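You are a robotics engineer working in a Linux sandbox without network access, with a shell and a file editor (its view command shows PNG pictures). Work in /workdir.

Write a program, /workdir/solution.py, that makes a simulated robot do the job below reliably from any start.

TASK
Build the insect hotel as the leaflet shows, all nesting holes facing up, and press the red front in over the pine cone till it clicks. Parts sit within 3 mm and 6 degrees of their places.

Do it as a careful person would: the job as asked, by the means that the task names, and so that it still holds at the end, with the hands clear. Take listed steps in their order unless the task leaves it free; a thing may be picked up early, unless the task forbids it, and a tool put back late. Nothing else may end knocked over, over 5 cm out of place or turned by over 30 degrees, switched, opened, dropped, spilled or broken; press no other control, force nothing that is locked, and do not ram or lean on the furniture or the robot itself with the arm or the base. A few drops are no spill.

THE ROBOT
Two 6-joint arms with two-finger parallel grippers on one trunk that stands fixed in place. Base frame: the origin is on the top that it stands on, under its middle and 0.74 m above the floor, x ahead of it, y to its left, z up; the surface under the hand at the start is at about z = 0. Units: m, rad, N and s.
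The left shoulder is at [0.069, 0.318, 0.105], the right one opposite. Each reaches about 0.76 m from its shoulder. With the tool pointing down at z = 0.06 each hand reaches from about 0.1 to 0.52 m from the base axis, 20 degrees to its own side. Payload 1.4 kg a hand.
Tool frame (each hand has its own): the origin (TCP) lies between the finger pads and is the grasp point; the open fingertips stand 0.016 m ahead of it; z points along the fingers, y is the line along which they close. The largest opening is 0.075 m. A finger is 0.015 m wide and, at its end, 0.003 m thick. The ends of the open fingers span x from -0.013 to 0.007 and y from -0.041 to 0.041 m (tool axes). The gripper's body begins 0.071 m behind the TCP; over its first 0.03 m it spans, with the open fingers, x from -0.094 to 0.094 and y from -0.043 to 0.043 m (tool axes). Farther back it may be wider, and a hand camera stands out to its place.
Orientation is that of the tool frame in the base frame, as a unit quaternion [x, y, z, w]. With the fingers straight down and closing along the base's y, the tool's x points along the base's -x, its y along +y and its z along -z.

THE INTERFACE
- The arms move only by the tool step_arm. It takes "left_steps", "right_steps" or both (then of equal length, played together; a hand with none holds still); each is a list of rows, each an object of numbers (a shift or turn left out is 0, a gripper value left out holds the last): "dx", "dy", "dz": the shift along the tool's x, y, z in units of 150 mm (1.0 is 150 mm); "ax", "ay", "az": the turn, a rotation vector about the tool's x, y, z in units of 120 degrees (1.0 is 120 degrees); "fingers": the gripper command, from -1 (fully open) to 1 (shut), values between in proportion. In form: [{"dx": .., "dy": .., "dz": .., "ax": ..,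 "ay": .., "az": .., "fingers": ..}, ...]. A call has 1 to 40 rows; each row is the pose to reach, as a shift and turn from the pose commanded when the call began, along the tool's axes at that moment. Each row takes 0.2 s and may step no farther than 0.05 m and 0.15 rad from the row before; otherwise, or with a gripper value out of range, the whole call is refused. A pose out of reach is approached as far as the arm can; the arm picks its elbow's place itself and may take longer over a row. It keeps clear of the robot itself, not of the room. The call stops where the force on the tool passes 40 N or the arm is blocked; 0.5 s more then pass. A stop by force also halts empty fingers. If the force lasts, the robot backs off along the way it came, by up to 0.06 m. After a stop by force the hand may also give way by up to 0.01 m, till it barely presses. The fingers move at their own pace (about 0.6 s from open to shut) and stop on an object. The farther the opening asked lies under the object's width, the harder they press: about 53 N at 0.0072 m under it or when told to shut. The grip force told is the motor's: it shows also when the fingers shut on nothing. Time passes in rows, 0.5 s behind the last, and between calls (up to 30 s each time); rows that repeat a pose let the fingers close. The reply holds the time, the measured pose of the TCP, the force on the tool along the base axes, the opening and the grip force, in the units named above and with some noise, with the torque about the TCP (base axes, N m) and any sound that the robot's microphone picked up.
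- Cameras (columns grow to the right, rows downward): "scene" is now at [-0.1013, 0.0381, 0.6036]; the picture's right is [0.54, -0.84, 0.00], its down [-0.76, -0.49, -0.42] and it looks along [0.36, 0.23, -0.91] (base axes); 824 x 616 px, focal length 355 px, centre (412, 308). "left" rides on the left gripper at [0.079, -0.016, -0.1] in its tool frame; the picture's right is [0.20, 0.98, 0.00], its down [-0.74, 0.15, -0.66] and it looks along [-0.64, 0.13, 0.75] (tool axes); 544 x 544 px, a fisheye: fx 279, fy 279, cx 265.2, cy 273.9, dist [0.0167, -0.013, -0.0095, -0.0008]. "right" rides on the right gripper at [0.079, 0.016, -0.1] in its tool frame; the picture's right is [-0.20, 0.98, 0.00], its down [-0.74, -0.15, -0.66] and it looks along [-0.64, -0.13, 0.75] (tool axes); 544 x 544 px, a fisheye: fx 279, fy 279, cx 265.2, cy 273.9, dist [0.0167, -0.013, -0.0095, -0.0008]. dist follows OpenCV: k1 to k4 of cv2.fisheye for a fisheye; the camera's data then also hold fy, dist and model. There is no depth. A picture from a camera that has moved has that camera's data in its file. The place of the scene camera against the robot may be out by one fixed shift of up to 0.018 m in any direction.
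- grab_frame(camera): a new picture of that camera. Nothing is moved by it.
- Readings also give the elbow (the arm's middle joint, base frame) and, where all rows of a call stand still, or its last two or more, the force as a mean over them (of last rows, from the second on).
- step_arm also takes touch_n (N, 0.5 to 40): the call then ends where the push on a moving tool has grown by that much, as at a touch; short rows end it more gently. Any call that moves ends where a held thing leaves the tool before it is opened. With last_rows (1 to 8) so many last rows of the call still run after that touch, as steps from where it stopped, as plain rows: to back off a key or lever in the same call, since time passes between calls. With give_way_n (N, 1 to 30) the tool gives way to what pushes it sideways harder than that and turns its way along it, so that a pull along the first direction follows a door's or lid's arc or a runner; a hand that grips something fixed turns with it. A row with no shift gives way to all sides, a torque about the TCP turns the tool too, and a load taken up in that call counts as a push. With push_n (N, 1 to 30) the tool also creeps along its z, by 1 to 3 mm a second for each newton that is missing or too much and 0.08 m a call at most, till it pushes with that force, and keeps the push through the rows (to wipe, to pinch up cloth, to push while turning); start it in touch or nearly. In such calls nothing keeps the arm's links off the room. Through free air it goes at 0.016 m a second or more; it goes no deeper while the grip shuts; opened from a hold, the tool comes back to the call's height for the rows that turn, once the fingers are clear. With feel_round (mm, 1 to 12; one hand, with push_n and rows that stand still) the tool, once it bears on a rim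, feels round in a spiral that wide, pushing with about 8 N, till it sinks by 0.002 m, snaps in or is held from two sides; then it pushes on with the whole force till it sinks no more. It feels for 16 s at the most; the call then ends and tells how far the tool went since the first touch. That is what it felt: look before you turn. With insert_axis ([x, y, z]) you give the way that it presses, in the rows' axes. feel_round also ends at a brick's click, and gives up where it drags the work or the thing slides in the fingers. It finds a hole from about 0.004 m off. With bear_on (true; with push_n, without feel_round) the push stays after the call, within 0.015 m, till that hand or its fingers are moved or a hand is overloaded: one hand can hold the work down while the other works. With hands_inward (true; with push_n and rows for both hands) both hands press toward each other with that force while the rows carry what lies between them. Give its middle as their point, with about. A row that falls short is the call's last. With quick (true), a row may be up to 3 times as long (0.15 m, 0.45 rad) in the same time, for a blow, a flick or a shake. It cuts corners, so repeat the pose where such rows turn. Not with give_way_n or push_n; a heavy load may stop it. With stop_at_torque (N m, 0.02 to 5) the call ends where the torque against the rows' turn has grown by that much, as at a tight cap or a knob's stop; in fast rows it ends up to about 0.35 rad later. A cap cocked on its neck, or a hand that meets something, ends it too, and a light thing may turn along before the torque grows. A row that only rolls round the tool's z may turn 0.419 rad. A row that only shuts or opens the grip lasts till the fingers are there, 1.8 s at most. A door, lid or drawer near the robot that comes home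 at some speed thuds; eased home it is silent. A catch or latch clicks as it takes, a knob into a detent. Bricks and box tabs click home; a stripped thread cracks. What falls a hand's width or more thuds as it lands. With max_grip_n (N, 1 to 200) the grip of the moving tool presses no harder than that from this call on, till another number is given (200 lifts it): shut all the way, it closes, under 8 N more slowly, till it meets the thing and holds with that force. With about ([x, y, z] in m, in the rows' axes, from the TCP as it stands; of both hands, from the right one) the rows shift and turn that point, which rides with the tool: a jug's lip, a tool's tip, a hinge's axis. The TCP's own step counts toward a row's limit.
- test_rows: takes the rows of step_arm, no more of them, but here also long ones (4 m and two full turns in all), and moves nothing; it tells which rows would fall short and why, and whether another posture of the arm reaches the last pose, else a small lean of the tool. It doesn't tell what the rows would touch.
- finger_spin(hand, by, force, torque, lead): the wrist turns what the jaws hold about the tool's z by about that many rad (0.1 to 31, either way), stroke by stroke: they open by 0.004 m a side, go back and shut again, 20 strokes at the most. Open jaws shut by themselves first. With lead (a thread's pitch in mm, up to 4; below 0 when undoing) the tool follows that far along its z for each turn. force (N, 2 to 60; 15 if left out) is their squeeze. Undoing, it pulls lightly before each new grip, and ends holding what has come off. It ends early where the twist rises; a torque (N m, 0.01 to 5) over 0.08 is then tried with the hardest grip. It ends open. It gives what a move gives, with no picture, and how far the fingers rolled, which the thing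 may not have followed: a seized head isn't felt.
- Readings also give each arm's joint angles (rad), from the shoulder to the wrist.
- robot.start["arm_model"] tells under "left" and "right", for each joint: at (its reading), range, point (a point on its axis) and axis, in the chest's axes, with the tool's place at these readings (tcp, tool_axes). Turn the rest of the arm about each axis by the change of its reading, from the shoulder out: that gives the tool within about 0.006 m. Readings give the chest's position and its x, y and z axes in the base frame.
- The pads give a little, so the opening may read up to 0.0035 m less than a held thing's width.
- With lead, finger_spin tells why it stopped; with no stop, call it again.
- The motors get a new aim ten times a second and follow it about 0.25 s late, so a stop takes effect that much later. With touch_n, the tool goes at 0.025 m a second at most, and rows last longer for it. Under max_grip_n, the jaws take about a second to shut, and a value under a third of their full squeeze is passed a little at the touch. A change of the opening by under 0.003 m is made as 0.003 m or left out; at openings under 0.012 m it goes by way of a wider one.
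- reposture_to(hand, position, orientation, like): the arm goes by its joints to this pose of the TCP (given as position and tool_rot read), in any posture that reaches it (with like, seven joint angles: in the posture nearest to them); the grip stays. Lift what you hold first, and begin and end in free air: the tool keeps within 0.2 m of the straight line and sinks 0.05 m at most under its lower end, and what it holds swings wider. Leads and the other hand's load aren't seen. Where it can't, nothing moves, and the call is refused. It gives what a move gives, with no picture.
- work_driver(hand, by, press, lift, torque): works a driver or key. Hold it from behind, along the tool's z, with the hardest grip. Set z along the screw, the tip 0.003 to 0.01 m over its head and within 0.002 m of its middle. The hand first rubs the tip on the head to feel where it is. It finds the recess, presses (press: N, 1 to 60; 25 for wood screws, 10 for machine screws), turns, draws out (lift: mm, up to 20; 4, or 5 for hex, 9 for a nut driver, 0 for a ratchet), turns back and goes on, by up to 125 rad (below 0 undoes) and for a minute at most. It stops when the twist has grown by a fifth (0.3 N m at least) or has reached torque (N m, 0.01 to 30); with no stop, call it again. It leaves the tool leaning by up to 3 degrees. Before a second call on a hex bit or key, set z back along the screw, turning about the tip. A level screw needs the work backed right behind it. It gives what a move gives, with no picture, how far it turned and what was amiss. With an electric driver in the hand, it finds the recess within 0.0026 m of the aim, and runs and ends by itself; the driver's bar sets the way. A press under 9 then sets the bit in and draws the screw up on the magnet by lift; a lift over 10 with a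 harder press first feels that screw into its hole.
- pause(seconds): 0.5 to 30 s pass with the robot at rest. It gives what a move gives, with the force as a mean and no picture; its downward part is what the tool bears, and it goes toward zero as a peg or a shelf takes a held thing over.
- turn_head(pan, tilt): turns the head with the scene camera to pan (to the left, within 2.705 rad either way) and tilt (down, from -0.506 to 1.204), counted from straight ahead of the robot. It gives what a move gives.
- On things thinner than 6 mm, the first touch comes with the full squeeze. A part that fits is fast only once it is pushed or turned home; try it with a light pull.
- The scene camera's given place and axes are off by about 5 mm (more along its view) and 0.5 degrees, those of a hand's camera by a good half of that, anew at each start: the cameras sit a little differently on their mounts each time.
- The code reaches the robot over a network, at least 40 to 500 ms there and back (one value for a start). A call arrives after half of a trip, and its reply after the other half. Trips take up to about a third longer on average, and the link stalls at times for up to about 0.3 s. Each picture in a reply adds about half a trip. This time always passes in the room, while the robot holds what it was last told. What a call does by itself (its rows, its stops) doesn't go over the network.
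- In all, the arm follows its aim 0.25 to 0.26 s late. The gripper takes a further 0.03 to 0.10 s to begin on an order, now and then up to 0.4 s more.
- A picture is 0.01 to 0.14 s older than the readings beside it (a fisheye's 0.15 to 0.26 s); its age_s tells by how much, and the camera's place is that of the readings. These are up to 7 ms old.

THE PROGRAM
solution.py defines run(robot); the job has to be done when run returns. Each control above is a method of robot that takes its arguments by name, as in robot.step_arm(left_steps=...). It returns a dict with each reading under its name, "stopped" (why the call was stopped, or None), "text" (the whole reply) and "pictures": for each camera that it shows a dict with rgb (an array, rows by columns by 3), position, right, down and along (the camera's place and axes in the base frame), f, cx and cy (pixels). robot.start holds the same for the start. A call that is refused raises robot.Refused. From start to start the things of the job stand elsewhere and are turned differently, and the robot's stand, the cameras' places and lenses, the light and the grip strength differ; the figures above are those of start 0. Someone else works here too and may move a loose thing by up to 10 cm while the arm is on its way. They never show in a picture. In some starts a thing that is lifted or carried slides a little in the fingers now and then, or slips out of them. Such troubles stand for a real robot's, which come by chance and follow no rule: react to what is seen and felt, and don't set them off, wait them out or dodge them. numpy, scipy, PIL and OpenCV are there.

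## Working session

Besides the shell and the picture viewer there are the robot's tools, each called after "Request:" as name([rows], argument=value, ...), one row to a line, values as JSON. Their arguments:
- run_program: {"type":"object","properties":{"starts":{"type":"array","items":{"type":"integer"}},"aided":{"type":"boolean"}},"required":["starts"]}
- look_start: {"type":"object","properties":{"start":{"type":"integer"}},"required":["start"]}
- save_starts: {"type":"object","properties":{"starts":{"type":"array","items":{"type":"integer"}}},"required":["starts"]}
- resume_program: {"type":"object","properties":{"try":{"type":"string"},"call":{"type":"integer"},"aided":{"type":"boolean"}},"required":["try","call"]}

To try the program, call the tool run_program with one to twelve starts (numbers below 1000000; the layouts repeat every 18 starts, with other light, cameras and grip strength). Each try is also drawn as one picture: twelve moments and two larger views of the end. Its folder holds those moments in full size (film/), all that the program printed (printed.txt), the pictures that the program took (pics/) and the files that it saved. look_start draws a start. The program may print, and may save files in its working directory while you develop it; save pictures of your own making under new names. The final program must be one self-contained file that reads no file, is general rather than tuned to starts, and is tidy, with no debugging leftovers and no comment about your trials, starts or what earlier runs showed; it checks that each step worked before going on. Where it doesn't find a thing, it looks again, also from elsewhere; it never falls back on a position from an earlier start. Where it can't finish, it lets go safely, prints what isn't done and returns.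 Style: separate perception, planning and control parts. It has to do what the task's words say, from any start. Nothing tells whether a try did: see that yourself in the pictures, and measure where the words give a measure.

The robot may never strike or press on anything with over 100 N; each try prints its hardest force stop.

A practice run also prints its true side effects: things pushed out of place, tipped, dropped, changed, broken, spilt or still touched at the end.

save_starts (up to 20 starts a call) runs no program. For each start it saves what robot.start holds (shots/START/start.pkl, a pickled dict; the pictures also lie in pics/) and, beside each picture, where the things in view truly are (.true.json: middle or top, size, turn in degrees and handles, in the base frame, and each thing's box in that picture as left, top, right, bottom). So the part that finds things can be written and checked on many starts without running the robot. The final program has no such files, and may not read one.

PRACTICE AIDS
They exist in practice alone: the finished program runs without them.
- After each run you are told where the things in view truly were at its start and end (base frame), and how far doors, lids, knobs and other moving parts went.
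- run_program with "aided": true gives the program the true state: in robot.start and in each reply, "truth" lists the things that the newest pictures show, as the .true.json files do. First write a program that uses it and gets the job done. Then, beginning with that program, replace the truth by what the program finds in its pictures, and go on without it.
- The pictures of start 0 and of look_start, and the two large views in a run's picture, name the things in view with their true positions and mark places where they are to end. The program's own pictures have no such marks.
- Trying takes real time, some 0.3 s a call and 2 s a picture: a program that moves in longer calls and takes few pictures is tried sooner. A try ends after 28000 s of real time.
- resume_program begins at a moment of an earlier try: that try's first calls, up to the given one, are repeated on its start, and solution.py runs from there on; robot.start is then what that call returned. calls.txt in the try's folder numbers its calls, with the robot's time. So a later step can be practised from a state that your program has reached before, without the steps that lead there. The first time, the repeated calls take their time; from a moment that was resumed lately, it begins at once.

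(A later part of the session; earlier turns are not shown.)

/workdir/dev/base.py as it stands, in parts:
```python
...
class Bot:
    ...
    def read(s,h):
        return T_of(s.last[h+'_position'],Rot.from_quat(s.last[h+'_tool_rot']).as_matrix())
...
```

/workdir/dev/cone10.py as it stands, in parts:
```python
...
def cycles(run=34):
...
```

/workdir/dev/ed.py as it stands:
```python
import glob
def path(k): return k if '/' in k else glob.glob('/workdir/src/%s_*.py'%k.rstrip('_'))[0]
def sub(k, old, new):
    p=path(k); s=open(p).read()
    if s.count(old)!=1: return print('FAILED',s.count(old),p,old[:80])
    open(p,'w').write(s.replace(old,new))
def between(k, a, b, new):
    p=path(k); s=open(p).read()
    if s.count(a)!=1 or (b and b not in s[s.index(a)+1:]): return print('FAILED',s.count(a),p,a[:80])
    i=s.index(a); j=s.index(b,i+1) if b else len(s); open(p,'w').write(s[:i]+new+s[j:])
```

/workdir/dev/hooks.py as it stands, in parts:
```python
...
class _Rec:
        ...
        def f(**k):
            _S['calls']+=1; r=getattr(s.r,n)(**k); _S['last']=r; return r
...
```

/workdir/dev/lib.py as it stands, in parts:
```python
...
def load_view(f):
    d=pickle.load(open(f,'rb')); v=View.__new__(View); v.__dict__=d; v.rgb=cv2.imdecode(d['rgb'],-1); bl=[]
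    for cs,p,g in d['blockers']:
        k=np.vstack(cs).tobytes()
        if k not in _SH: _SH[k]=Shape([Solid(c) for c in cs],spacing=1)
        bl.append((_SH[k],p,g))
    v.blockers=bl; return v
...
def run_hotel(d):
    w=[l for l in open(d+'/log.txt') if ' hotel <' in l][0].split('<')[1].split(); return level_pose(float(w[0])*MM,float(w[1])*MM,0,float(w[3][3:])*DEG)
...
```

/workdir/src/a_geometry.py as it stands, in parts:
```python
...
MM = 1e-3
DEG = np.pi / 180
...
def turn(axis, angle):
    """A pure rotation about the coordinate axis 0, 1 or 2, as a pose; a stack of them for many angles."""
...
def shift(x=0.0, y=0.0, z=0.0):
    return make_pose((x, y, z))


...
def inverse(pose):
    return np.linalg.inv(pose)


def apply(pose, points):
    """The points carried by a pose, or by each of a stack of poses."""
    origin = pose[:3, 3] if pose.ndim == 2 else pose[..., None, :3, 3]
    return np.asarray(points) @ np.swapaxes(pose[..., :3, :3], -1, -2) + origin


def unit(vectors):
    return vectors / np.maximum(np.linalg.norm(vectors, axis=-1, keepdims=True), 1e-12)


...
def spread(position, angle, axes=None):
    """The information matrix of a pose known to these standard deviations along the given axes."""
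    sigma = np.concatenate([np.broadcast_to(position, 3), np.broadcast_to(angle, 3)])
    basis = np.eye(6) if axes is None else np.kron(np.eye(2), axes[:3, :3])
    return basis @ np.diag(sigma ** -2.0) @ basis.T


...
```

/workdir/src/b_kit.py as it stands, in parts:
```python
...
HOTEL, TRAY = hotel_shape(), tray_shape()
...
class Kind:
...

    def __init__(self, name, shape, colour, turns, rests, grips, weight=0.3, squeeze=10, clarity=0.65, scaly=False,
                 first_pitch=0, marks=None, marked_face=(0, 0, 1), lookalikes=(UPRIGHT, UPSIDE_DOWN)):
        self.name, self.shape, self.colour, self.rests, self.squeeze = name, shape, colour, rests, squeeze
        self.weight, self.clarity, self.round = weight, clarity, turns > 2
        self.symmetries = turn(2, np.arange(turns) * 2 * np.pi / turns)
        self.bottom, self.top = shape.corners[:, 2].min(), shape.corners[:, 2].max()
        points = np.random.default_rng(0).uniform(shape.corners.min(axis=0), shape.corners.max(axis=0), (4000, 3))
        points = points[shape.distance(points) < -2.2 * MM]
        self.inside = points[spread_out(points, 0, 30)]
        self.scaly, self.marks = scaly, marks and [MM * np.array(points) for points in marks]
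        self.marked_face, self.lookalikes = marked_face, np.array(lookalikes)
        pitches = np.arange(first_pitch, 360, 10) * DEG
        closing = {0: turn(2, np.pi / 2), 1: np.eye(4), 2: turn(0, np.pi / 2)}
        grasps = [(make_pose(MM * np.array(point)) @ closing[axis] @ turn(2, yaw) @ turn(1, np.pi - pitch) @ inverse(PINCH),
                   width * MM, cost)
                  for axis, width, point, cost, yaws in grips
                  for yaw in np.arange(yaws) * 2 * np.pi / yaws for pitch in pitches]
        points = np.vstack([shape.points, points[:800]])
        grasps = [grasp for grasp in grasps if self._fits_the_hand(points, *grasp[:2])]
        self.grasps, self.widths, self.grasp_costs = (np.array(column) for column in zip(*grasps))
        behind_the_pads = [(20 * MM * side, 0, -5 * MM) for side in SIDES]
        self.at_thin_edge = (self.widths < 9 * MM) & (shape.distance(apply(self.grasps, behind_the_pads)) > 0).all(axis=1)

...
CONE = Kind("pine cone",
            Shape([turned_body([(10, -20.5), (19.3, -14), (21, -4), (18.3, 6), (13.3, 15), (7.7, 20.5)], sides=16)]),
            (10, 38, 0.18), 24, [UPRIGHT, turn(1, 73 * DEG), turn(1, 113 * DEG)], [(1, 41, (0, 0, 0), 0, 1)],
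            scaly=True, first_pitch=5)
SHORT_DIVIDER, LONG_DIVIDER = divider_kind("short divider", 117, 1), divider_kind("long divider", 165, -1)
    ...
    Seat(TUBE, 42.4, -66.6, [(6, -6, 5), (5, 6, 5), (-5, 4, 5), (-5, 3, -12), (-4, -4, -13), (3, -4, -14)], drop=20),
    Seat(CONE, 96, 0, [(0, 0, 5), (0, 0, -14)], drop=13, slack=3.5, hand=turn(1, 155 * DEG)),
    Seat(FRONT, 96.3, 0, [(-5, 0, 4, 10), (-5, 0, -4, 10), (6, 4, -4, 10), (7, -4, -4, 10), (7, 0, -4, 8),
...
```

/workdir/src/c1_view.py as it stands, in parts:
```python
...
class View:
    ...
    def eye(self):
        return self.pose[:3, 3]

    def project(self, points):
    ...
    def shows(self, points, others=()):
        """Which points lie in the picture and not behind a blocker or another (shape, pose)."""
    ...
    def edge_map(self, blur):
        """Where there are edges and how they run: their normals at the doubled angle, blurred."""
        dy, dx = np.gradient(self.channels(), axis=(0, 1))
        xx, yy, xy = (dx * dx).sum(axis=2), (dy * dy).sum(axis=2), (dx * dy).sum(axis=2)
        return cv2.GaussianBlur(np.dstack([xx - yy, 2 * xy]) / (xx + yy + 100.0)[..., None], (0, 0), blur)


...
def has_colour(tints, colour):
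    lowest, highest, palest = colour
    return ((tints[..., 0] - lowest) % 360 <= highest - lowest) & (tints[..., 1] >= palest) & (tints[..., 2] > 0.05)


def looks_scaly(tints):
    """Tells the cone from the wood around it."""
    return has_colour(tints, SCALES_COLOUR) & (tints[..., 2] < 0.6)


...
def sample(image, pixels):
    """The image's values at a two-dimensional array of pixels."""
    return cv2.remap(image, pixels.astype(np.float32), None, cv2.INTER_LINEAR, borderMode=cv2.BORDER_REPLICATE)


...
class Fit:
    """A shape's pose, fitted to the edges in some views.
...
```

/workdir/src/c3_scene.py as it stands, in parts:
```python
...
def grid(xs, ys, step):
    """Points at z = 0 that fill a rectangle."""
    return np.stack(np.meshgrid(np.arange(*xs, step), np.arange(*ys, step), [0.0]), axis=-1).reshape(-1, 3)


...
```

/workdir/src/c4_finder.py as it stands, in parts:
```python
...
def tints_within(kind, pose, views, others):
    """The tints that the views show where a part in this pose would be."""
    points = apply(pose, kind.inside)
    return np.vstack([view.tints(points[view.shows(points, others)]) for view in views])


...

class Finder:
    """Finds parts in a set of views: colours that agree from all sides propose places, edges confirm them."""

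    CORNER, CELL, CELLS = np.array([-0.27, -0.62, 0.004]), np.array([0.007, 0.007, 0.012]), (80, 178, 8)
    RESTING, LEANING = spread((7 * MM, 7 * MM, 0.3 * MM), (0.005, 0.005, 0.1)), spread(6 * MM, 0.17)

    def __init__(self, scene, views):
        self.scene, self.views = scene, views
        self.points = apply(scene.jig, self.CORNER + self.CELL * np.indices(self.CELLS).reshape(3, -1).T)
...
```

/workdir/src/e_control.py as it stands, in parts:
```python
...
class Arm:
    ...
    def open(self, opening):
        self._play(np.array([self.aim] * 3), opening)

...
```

```bash
cd /workdir; sed -n '/^class Solid/,$p' src/a_geometry.py; sed -n '1,30p' src/a_geometry.py; cat dev/lib.py; timeout 200 python dev/cone10.py
```

```text
class Solid:
    """A convex body, given by its corners."""

    def __init__(self, corners):
        self.corners = np.asarray(corners, float)
        self.hull = ConvexHull(self.corners)
        first = np.unique(self.hull.equations.round(6) + 0.0, axis=0, return_index=True)[1]
        self.planes = self.hull.equations[first]

    def distance(self, points):
        """A lower bound of the distance to the body; negative inside."""
        return (points @ self.planes[:, :3].T + self.planes[:, 3]).max(axis=-1)

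    def hides(self, points, eye, grown):
        """Which lines of sight from the points to the eye pass through the body, grown by so much."""
        start = points @ self.planes[:, :3].T + self.planes[:, 3] - grown
        slope = self.planes[:, :3] @ eye + self.planes[:, 3] - grown - start
        crossing = -start / np.where(np.abs(slope) < 1e-12, 1e-12, slope)
        enters = np.where(slope <= -1e-12, crossing, 0.0).max(axis=1)
        leaves = np.where(slope > -1e-12, crossing, 1.0).min(axis=1)
        return np.maximum(enters, 0.0) < np.minimum(leaves, 1.0)

    def edges(self):
        """Each edge's two ends and the normals of its two faces."""
        normals = self.hull.equations[:, :3]
        for face, neighbours in enumerate(self.hull.neighbors):
            for corner, other in enumerate(neighbours):
                if other > face and normals[face] @ normals[other] < 0.99999:
                    start, end = self.corners[np.delete(self.hull.simplices[face], corner)]
                    yield start, end, normals[face], normals[other]


def prism(outline, bottom, top):
    """An upright prism over a convex outline, all in millimetres."""
    return Solid([(x * MM, y * MM, z * MM) for x, y in outline for z in (bottom, top)])


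def box(xs, ys, zs):
    """A box between two values along each axis, in millimetres."""
    return prism(itertools.product(xs, ys), *zs)


def turned_body(profile, centre=(0, 0), sides=28):
    """A body of revolution about an upright axis from (radius, height) pairs, in millimetres."""
    angles = np.arange(sides) * 2 * np.pi / sides
    return Solid([((centre[0] + r * np.cos(a)) * MM, (centre[1] + r * np.sin(a)) * MM, z * MM)
                  for r, z in profile for a in angles])


class Shape:
    """A union of convex solids, with sample points along all edges that a camera can see on it.

    `holes` are (x, y, z, radius) in millimetres: round openings in a face that looks up.
    """

    def __init__(self, solids, holes=(), spacing=3 * MM):
        self.solids = solids
        self.holes = np.reshape(holes, (-1, 4)) * MM
        self.corners = np.vstack([solid.corners for solid in solids])
        self.radius = np.linalg.norm(self.corners, axis=1).max()
        rows = []
        for solid in solids:
            for start, end, first, second in solid.edges():
                count = max(1, round(np.linalg.norm(end - start) / spacing))
                for share in (np.arange(count) + 0.5) / count:
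                    rows.append([start + share * (end - start), unit(end - start), first, second])
        rows = list(np.array(rows)[self._stands_out(np.array(rows))])
        for x, y, z, radius in self.holes:
            for angle in np.linspace(0, 2 * np.pi, max(4, round(2 * np.pi * radius / spacing)), endpoint=False):
                cos, sin = np.cos(angle), np.sin(angle)
                rows.append([(x + radius * cos, y + radius * sin, z), (-sin, cos, 0), (0, 0, 1), (0, 0, 1)])
        self.points, self.tangents, self.first, self.second = np.array(rows, float).transpose(1, 0, 2)
        bend = np.sum(self.first * self.second, axis=1)
        self.on_hole = bend > 0.999999
        self.smooth = (bend > 0.85) & ~self.on_hole

    def _stands_out(self, rows):
        """Which edge samples are not mere seams between two solids."""
        points, first, second = rows[:, 0], rows[:, 2], rows[:, 3]
        bend = np.sum(first * second, axis=1, keepdims=True)
        beside = [points + 0.2 * MM * unit(a - bend * b) - 0.02 * MM * b for a, b in ((first, second), (second, first))]
        return (self.distance(beside[0]) > 0) & (self.distance(beside[1]) > 0)

    def distance(self, points):
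        return np.min([solid.distance(points) for solid in self.solids], axis=0)

    def hides(self, points, eye, grown=0.0):
        return np.any([solid.hides(points, eye, grown) for solid in self.solids], axis=0)

    def visible(self, eye):
        """The indices of the edge samples that show as edges from this point."""
        sight = unit(eye - self.points)
        first, second = np.sum(sight * self.first, axis=1), np.sum(sight * self.second, axis=1)
        outline = first * second < 0
        crease = ~self.smooth & (np.minimum(first, second) > np.where(self.on_hole, 0.25, 0.05))
        chosen = np.flatnonzero(outline | crease)
        return chosen[~self.hides(self.points[chosen], eye, -0.15 * MM)]
"""Builds the insect hotel of the leaflet with two arms.

The parts of this file: geometry and kinematics, the kit's shapes, perception,
planning, control and the job itself. Poses are 4 x 4 matrices in the base
frame, lengths are metres unless a comment says millimetres.
"""
import collections
import contextlib
import copy
import functools
import itertools

import cv2
import numpy as np
from scipy import ndimage
from scipy.spatial import ConvexHull
from scipy.spatial.transform import Rotation

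# =============================================================================
# Geometry and kinematics
# =============================================================================

MM = 1e-3
DEG = np.pi / 180
HANDS = ("left", "right")
OTHER = {"left": "right", "right": "left"}


def make_pose(position=(0, 0, 0), rotation=None):
    pose = np.eye(4)
import glob,pickle,sys,time,json,os
os.environ.setdefault('OMP_NUM_THREADS','1'); os.environ.setdefault('OPENBLAS_NUM_THREADS','1')
for _f in sorted(glob.glob('/workdir/src/*.py')): exec(compile(open(_f).read(),_f,'exec'))
np.set_printoptions(precision=2,suppress=True,linewidth=200)
OFF={0:(.35,.25),1:(.4,.2),7:(.4,.2),13:(.4,.2),4:(.4,.1),8:(.4,.1),11:(.4,.1),12:(.4,.1),16:(.4,-.05),10:(.4,-.1),6:(.4,-.2)}
def true_hotel(s): o=OFF.get(s%18,(.4,0)); return shift(o[0]-.105,o[1]+.02)
BYNAME={k.name:k for k in KINDS}
def draw(v,items,sc=1,gam=1):
    im=cv2.resize((255*(v.rgb/255.)**gam).astype(np.uint8),None,fx=sc,fy=sc,interpolation=cv2.INTER_CUBIC)
    for n,it in enumerate(items):
        for u in v.outline(*it)[2]: cv2.circle(im,tuple((((u+.5)*sc-.5)*16).round().astype(int)),8,[(0,255,255),(255,0,255),(0,255,0),(0,0,255)][n%4],-1,cv2.LINE_AA,4)
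    return np.ascontiguousarray(im[...,::-1])
def sheet(ims,cols,out='/workdir/view/a.png'):
    h,w=max(i.shape[0] for i in ims),max(i.shape[1] for i in ims); ims=[np.pad(i,((0,h-i.shape[0]),(0,w-i.shape[1]),(0,0))) for i in ims]
    while len(ims)%cols: ims.append(ims[0]*0)
    cv2.imwrite(out,np.vstack([np.hstack(ims[i:i+cols]) for i in range(0,len(ims),cols)]))
_SH={}
def load_view(f):
    d=pickle.load(open(f,'rb')); v=View.__new__(View); v.__dict__=d; v.rgb=cv2.imdecode(d['rgb'],-1); bl=[]
    for cs,p,g in d['blockers']:
        k=np.vstack(cs).tobytes()
        if k not in _SH: _SH[k]=Shape([Solid(c) for c in cs],spacing=1)
        bl.append((_SH[k],p,g))
    v.blockers=bl; return v
def rundir(s,n=None): return sorted(glob.glob('/workdir/runs/%s_start%d'%('%03d'%n if n else '*',s)))[-1]
def survey_dir(s): return rundir(s,9 if s in(0,5) else 10 if s in(2,3,4,6,7,8,9) else 11)
def run_hotel(d):
    w=[l for l in open(d+'/log.txt') if ' hotel <' in l][0].split('<')[1].split(); return level_pose(float(w[0])*MM,float(w[1])*MM,0,float(w[3][3:])*DEG)
def load_run(d): return run_hotel(d),[load_view(f) for f in sorted(glob.glob(d+'/views/*.pkl'))]
exec(open('/workdir/dev/hooks.py').read().split('def log')[0])
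VERB=[os.environ.get('V')]
def log(*a):
    if VERB[0]: print(*map(_fmt,a))
def all_truth(s,V,H):
    out=[]
    for v in V[::-1]:
        for t in v.truth or []:
            if t['name'] in [*BYNAME,'gable front'] and not any(o['name']==t['name'] and np.linalg.norm(np.subtract(o['centre'],t['centre']))<.01 for o in out): out.append(dict(t))
    for t in out: t['p']=apply(H@inverse(true_hotel(s)),t['centre']); t['kind']=BYNAME.get(t['name'],FRONT)
    return out
def repose(H,V):
    for v in V[17:]:
        f=Fit(TRAY,H,[v],carried(spread(2*MM,.006),v.pose,H),12,[(HOTEL,H)]); log('    marks tray',f.support,f.count)
        if f.support>.4: v.pose=H@inverse(f.pose)@v.pose
class FakeRobot:
    def __init__(s,n): s.start=pickle.load(open('/workdir/shots/%d/start.pkl'%n,'rb'))
    def grab_frame(s,camera): return s.start
def fake_shop(s):
    shop=Workshop(FakeRobot(s)); shop.scene=sc=Scene(true_hotel(s)); M=true_hotel(s)@inverse(run_hotel(survey_dir(s)))
    for n,p in pickle.load(open('/workdir/dev/scene%d.pkl'%s,'rb')):
        p=M@p; k=BYNAME[n]
        if k is BOARD and p[0,0]<0: p=p@turn(2,np.pi)
        if abs(p[2,2])<.5 and sc.off_the_mat(apply(p,[0,0,.03]))<sc.off_the_mat(p[:3,3]): p=p@UPSIDE_DOWN
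        sc.things.append(Thing(k,p))
    while sc.missing(TUBE): sc.things.append(Thing(TUBE,make_pose({0:(.3,.649,.046),7:(.245,.57,.046)}[s])))
    return shop
            table t-b | shut t-b  | above t-b z | in t-b      | in b-want | free-in | end | hotel shift
130 l |  -0.2   1.4 |  -0.2   1.7 |   0.8   0.0 -0.3 |   0.5   0.9  0.5 |  -0.5   0.1 z10.5 |   0.0  -1.0 |  -0.0  -0.0 |   0.5  -0.9 0 0 0
130 l |  -2.6   1.2 |  -2.6   0.8 |  -0.3   0.3  2.0 |  -0.7  -0.6  1.5 |   0.7  -0.4 z14.5 |  -3.0   2.0 |  -3.0   1.0 |   1.7  -0.2 0 1 0
130 l |  -2.0   1.3 |  -1.9   1.1 |   0.3  -0.6  2.2 |   0.2  -0.7  1.6 |   0.8  -0.3 z14.5 |   1.0   1.0 |   2.0  -0.0 |   2.5  -0.0 0 1 0
130 l |   0.0  -1.0 |   0.1   0.8 |   2.9  -0.1  2.0 |   3.3  -0.3  1.1 |   0.7   0.3 z14.5 |   1.0   0.0 |   5.0  -0.0 |   3.4  -0.0 1 1 0
131 l |  -0.3   2.6 |  -0.5   2.6 |  -2.1   0.6  2.1 |  -2.4   0.2  2.1 |  -0.6  -0.2 z15.5 |   0.0   0.0 |  -3.0   0.0 |  -0.3  -0.0 0 1 0
131 l |  -0.2   1.5 |   0.3   1.3 |  -0.7   0.6  1.1 |  -1.1  -0.1  0.8 |  -0.9  -0.9 z14.5 |   2.0  -1.0 |  -0.0  -2.0 |   0.2   0.2 0 1 0
131 l |  -0.2   0.5 |  -0.2  -0.2 |   0.6  -0.6  2.0 |   1.5  -0.2  2.0 |  -0.5  -0.8 z15.5 |   4.0  -1.0 |   5.0  -2.0 |   1.2   0.0 1 1 0
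132 r |   0.3   1.0 |   0.4   1.6 |   0.4  -0.6 -5.6 |   1.8  -0.6 -7.5 |   1.2  -0.4 z 5.5 |   3.0   0.0 |   6.0  -1.0 |   1.6  -1.3 2 3 0
133 l |   1.2   0.7 |   1.2   0.3 |  -0.6   0.4  0.8 |  -0.2  -0.5  0.4 |   0.2   0.5 z13.5 |   1.0   0.0 |   1.0   0.0 |  -0.7   0.1 0 1 0
133 l |   1.5  -1.1 |   1.5  -0.6 |   0.5  -0.4  0.4 |   0.5  -0.1  0.8 |  -0.5   0.1 z13.5 |   1.0  -1.0 |   1.0  -1.0 |   0.7   0.6 0 0 0
133 l |   1.9  -0.6 |   0.9  -0.5 |   0.2  -0.3  1.3 |   1.1  -0.7  1.0 |  -0.1  -0.3 z14.5 |   4.0   0.0 |   5.0  -1.0 |   1.6   0.8 4 4 0
134 l |   0.9   1.9 |   1.2   2.1 |  -1.3  -0.0  1.1 |  -0.8  -0.5  1.1 |   0.8   0.5 z14.5 |   3.0   2.0 |   3.0   2.0 |  -1.0   0.7 0 1 0
135 l |   1.2   0.8 |   2.2   1.0 |   1.3   0.4  1.3 |   1.6   0.9  1.7 |  -0.6  -0.9 z15.5 |   3.0   2.0 |   4.0   2.0 |   0.4   0.8 0 1 0
136 r |  -0.8   1.1 |  -1.4   1.1 |   2.0   0.1 -1.4 |   2.1  -0.6 -0.2 |   0.9  -0.4 z13.5 |   1.0   0.0 |   4.0  -1.0 |   2.6  -1.4 1 1 0
137 l |  -0.3   0.8 |  -0.2   0.7 |  -0.0   0.6  1.0 |  -0.0   0.5  1.0 |   1.0  -0.5 z14.5 |   0.0  -1.0 |   1.0  -1.0 |   0.1  -0.3 0 1 0
137 l |  -0.7   1.1 |  -1.3   1.4 |  -1.0  -0.3  1.7 |  -1.5   0.2  1.9 |  -0.5  -0.2 z15.5 |   1.0   0.0 |  -1.0  -0.0 |   1.1  -0.2 0 1 0
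137 l |  -0.2  -2.5 |  -0.0  -2.3 |   0.1   0.0  2.2 |   0.8   0.1  2.6 |   0.2  -0.1 z15.5 |   0.0   0.0 |   1.0  -0.0 |   2.3  -0.2 1 1 0
137 l |  -0.3   1.3 |  -0.8   1.6 |   1.5  -0.1  2.3 |   1.1  -0.3  3.0 |  -0.1  -0.7 z15.5 |   0.0   0.0 |   1.0  -1.0 |   3.0   0.1 0 0 0
137 l |  -0.7   1.0 |  -0.8   1.5 |   1.5  -0.6  1.4 |   1.4  -0.4  2.4 |  -0.4  -0.6 z15.5 |   0.0   0.0 |   1.0  -1.0 |   3.6  -0.2 0 0 0
138 l |  -0.9   1.1 |  -0.0   0.9 |  -0.5   0.5  1.6 |   0.2   1.5  1.3 |  -0.2  -1.5 z15.5 |   0.0   0.0 |  -0.0  -0.0 |  -0.0  -0.3 0 1 0
138 l |  -2.4   1.0 |  -2.2   0.7 |  -1.2   0.8  2.3 |  -1.0   0.9  3.3 |   0.0  -0.9 z17.5 |   2.0   0.0 |   1.0  -0.0 |   0.9   0.0 0 1 0
144 l |   0.5   0.6 |  -0.1   0.7 |   1.8   0.6 -0.5 |   1.6  -1.4 -0.4 |  -0.6  -0.6 z12.5 |   0.0   0.0 |   1.0  -2.0 |   0.5  -0.4 1 1 0
```

```bash
cd /workdir; cat > /tmp/e.py <<'EOF'
exec(open('/workdir/dev/ed.py').read())
sub('b','''clarity=0.65, scaly=False,
                 first_pitch=0, marks=None,''','''clarity=0.65, scaly=False,
                 marks=None,''')
sub('b','pitches = np.arange(first_pitch, 360, 10) * DEG','pitches = np.arange(0, 360, 10) * DEG')
sub('b','''[(1, 41, (0, 0, 0), 0, 1)],
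            scaly=True, first_pitch=5)''','''[(1, 41, (-3, 0, 1), 0, 1)],
            scaly=True)
CONE_RADIUS = 20.7 * MM''')
sub('b','drop=13, slack=3.5, hand=turn(1, 155 * DEG)','drop=12, slack=3, hand=turn(1, 150 * DEG)')
sub('c4','''class Finder:''','''def centre_cone(view, pose, others):
    """For a view from above, the pose near this one around which the cone's scales run in rings, and how clearly they do."""
    angles, radii = (values.ravel() for values in np.meshgrid(np.arange(36) * 10 * DEG, [3.1] * 4 + list(range(4, 16))))
    outward = np.column_stack([np.cos(angles), np.sin(angles), 0 * angles])
    rings = apply(pose, MM * (radii[:, None] * outward + np.outer(np.interp(radii, (7.7, 13.3, 18.3), (20.5, 15, 6)), [0, 0, 1])))
    tangents, shown = np.cross([0, 0, 1], outward) @ pose[:3, :3].T, view.shows(rings, others)
    if shown.mean() < 0.5:
        return pose, 0.0
    x, y = unit(view.project(rings + MM * tangents) - view.project(rings))[shown].T
    shifts = grid((-9 * MM, 9 * MM), (-20 * MM, 20 * MM), 0.3 * MM)
    edges = sample(view.edge_map(0.7), view.project(shifts[:, None] + rings[shown]))
    scores = np.sum(edges * np.column_stack([y * y - x * x, -2 * x * y]), axis=2).mean(axis=1)
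    return shift(*shifts[scores.argmax()]) @ pose, scores.max()


class Finder:''')
EOF
python /tmp/e.py
cat > dev/cone15.py <<'EOF'
__name__='x'
exec(open('/workdir/dev/cone10.py').read())
W=shift(.096,0,.0405); O=[(HOTEL,np.eye(4))]
for d,c in cycles():
    o=[]
    for r in c['top']:
        v=load_view(d+'/views/%03d.pkl'%r['view']); f=Fit(HOTEL,r['hotel'],[v],spread((3*MM,3*MM,2*MM),.01),12); M=inverse(f.pose); v.pose=M@v.pose; v.blockers=[(s,M@p,g) for s,p,g in v.blockers]
        p,s=centre_cone(v,W,O); E=shift(-.03,.04,.0405); e,se=centre_cone(v,E,O)
        o+=[(p-W)[:2,3]*1e3,'%.2f sc %.2f col %.2f | empty %.2f sc %.2f |'%(s,looks_scaly(tints_within(CONE,p,[v],O)).mean(),has_colour(tints_within(CONE,p,[v],O),CONE.colour).mean(),se,looks_scaly(tints_within(CONE,E,[v],O)).mean())]
    print(d[-3:],(apply(inverse(r['hotel'])@r['jig'],r['true'])[:2]-[.096,0])*1e3,*o)
print('empty pockets')
for d in sorted(glob.glob('runs/034_*')):
    H=run_hotel(d); o=[]
    V=[load_view(f) for f in sorted(glob.glob(d+'/views/*.pkl'))[:16]]
    V=sorted(V,key=lambda v:-unit(v.eye-(H@W)[:3,3])[2])[:3]
    for v in V:
        p,s=centre_cone(v,H@W,[(HOTEL,H)]); o.append('%.2f: %.2f sc %.2f |'%(unit(v.eye-(H@W)[:3,3])[2],s,looks_scaly(tints_within(CONE,p,[v],[(HOTEL,H)])).mean()))
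    print(d[-3:],*o)
EOF
timeout 500 python dev/cone15.py
```

```text
130 [-0.52  0.51] [-1.8 -0.5] 0.20 sc 0.97 col 0.97 | empty 0.00 sc nan | [-1.8 -0.2] 0.19 sc 1.00 col 1.00 | empty 0.00 sc nan |
130 [-4.67  1.15] [-5.4  1. ] 0.22 sc 0.93 col 0.93 | empty 0.00 sc nan | [-5.1  1. ] 0.22 sc 0.97 col 1.00 | empty 0.00 sc nan |
130 [-0.48  0.02] [-1.5 -0.2] 0.19 sc 0.97 col 1.00 | empty 0.00 sc nan | [-1.5 -0.2] 0.20 sc 0.97 col 0.97 | empty 0.00 sc nan |
130 [1.63 0.1 ] [1.5 0.1] 0.18 sc 0.97 col 1.00 | empty 0.00 sc nan | [1.2 0.1] 0.18 sc 0.97 col 0.97 | empty 0.00 sc nan |
131 [-2.67  0.08] [-3.   0.1] 0.23 sc 1.00 col 1.00 | empty 0.00 sc nan | [-3.  -0.2] 0.25 sc 1.00 col 1.00 | empty 0.00 sc nan |
131 [-0.17 -2.35] [-0.9 -1.4] 0.23 sc 0.97 col 1.00 | empty 0.00 sc nan | [-1.2 -1.4] 0.24 sc 0.97 col 1.00 | empty 0.00 sc nan |
131 [ 3.81 -1.92] [ 3.  -1.7] 0.19 sc 1.00 col 1.00 | empty 0.00 sc nan | [ 2.4 -1.7] 0.23 sc 0.93 col 0.93 | empty 0.00 sc nan |
132 [4.44 0.59] [ 4.5 -0.2] 0.26 sc 1.00 col 1.00 | empty 0.00 sc nan | [ 4.5 -0.2] 0.25 sc 0.97 col 1.00 | empty 0.00 sc 0.00 |
133 [ 1.67 -0.24] [-0.6  0.1] 0.27 sc 0.97 col 1.00 | empty 0.00 sc nan | [-0.9  0.1] 0.21 sc 1.00 col 1.00 | empty 0.00 sc nan |
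133 [ 0.32 -1.62] [-0.9 -0.8] 0.25 sc 1.00 col 1.00 | empty 0.00 sc nan | [-1.2 -0.8] 0.25 sc 1.00 col 1.00 | empty 0.00 sc nan |
133 [ 3.35 -1.98] [ 1.8 -0.8] 0.22 sc 1.00 col 1.00 | empty 0.00 sc nan | [ 1.8 -0.5] 0.24 sc 0.97 col 1.00 | empty 0.00 sc nan |
134 [4.04 1.26] [1.8 1.3] 0.24 sc 1.00 col 1.00 | empty 0.00 sc nan | [1.8 1.3] 0.23 sc 1.00 col 1.00 | empty 0.00 sc nan |
135 [3.64 1.62] [3.9 1.9] 0.23 sc 0.97 col 1.00 | empty 0.00 sc nan | [4.2 1.9] 0.17 sc 0.97 col 0.97 | empty 0.03 sc 0.13 |
136 [1.36 0.68] [ 2.4 -0.8] 0.22 sc 0.97 col 1.00 | empty 0.00 sc nan | [ 2.4 -0.8] 0.26 sc 0.93 col 1.00 | empty 0.00 sc 0.00 |
137 [ 0.9  -1.02] [ 0.3 -0.5] 0.24 sc 1.00 col 1.00 | empty 0.00 sc 0.00 | [ 0.  -0.5] 0.23 sc 1.00 col 1.00 | empty 0.07 sc 0.17 |
137 [-2.05  0.12] [-3.   0.1] 0.24 sc 1.00 col 1.00 | empty 0.00 sc 0.00 | [-3.   0.1] 0.24 sc 0.93 col 1.00 | empty 0.08 sc 0.17 |
137 [-1.28  0.26] [-1.8  0.1] 0.23 sc 1.00 col 1.00 | empty 0.00 sc 0.00 | [-1.8 -0.2] 0.23 sc 1.00 col 1.00 | empty 0.08 sc 0.25 |
137 [-2.04 -0.92] [-1.8 -0.5] 0.23 sc 0.97 col 1.00 | empty 0.00 sc 0.00 | [-2.1 -0.5] 0.23 sc 1.00 col 1.00 | empty 0.07 sc 0.14 |
137 [-2.58 -0.67] [-2.7 -0.5] 0.25 sc 0.97 col 1.00 | empty 0.00 sc 0.25 | [-3.  -0.5] 0.20 sc 0.90 col 1.00 | empty 0.06 sc 0.14 |
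138 [ 0.04 -0.12] [-0.3  0.1] 0.24 sc 0.97 col 0.97 | empty 0.00 sc nan | [-0.3  0.1] 0.23 sc 1.00 col 1.00 | empty 0.00 sc nan |
138 [ 0.13 -0.39] [-0.3 -0.5] 0.24 sc 0.93 col 1.00 | empty 0.00 sc nan | [-0.3 -0.5] 0.22 sc 1.00 col 1.00 | empty 0.00 sc nan |
144 [ 0.47 -1.4 ] [ 1.2 -1.7] 0.24 sc 0.97 col 1.00 | empty 0.00 sc nan | [ 1.2 -1.7] 0.15 sc 0.80 col 0.80 | empty 0.00 sc nan |
empty pockets
130 0.80: 0.12 sc 0.78 | 0.79: 0.10 sc 0.88 | 0.64: 0.17 sc 0.50 |
131 0.95: 0.10 sc 0.66 | 0.88: 0.10 sc 0.90 | 0.86: 0.12 sc 0.75 |
132 0.93: 0.08 sc 0.13 | 0.92: 0.06 sc 0.30 | 0.91: 0.06 sc 0.00 |
133 0.78: 0.09 sc 0.07 | 0.76: 0.08 sc 0.00 | 0.74: 0.11 sc 0.00 |
134 0.84: 0.07 sc 0.00 | 0.81: 0.07 sc 0.00 | 0.64: 0.04 sc 0.00 |
135 0.93: 0.05 sc 0.13 | 0.88: 0.05 sc 0.00 | 0.85: 0.07 sc 0.00 |
136 0.91: 0.08 sc 0.00 | 0.89: 0.05 sc 0.00 | 0.81: 0.10 sc 0.00 |
137 0.93: 0.04 sc 0.13 | 0.83: 0.09 sc 0.00 | 0.82: 0.06 sc 0.00 |
138 0.82: 0.04 sc 0.00 | 0.79: 0.08 sc 0.00 | 0.77: 0.08 sc 0.00 |
144 0.93: 0.05 sc 0.00 | 0.87: 0.10 sc 0.24 | 0.84: 0.07 sc 0.00 |/workdir/dev/cone15.py:9: RuntimeWarning: Mean of empty slice.
  o+=[(p-W)[:2,3]*1e3,'%.2f sc %.2f col %.2f | empty %.2f sc %.2f |'%(s,looks_scaly(tints_within(CONE,p,[v],O)).mean(),has_colour(tints_within(CONE,p,[v],O),CONE.colour).mean(),se,looks_scaly(tints_within(CONE,E,[v],O)).mean())]
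numpy/_core/_methods.py:144: RuntimeWarning: invalid value encountered in scalar divide
  ret = ret.dtype.type(ret / rcount)
```

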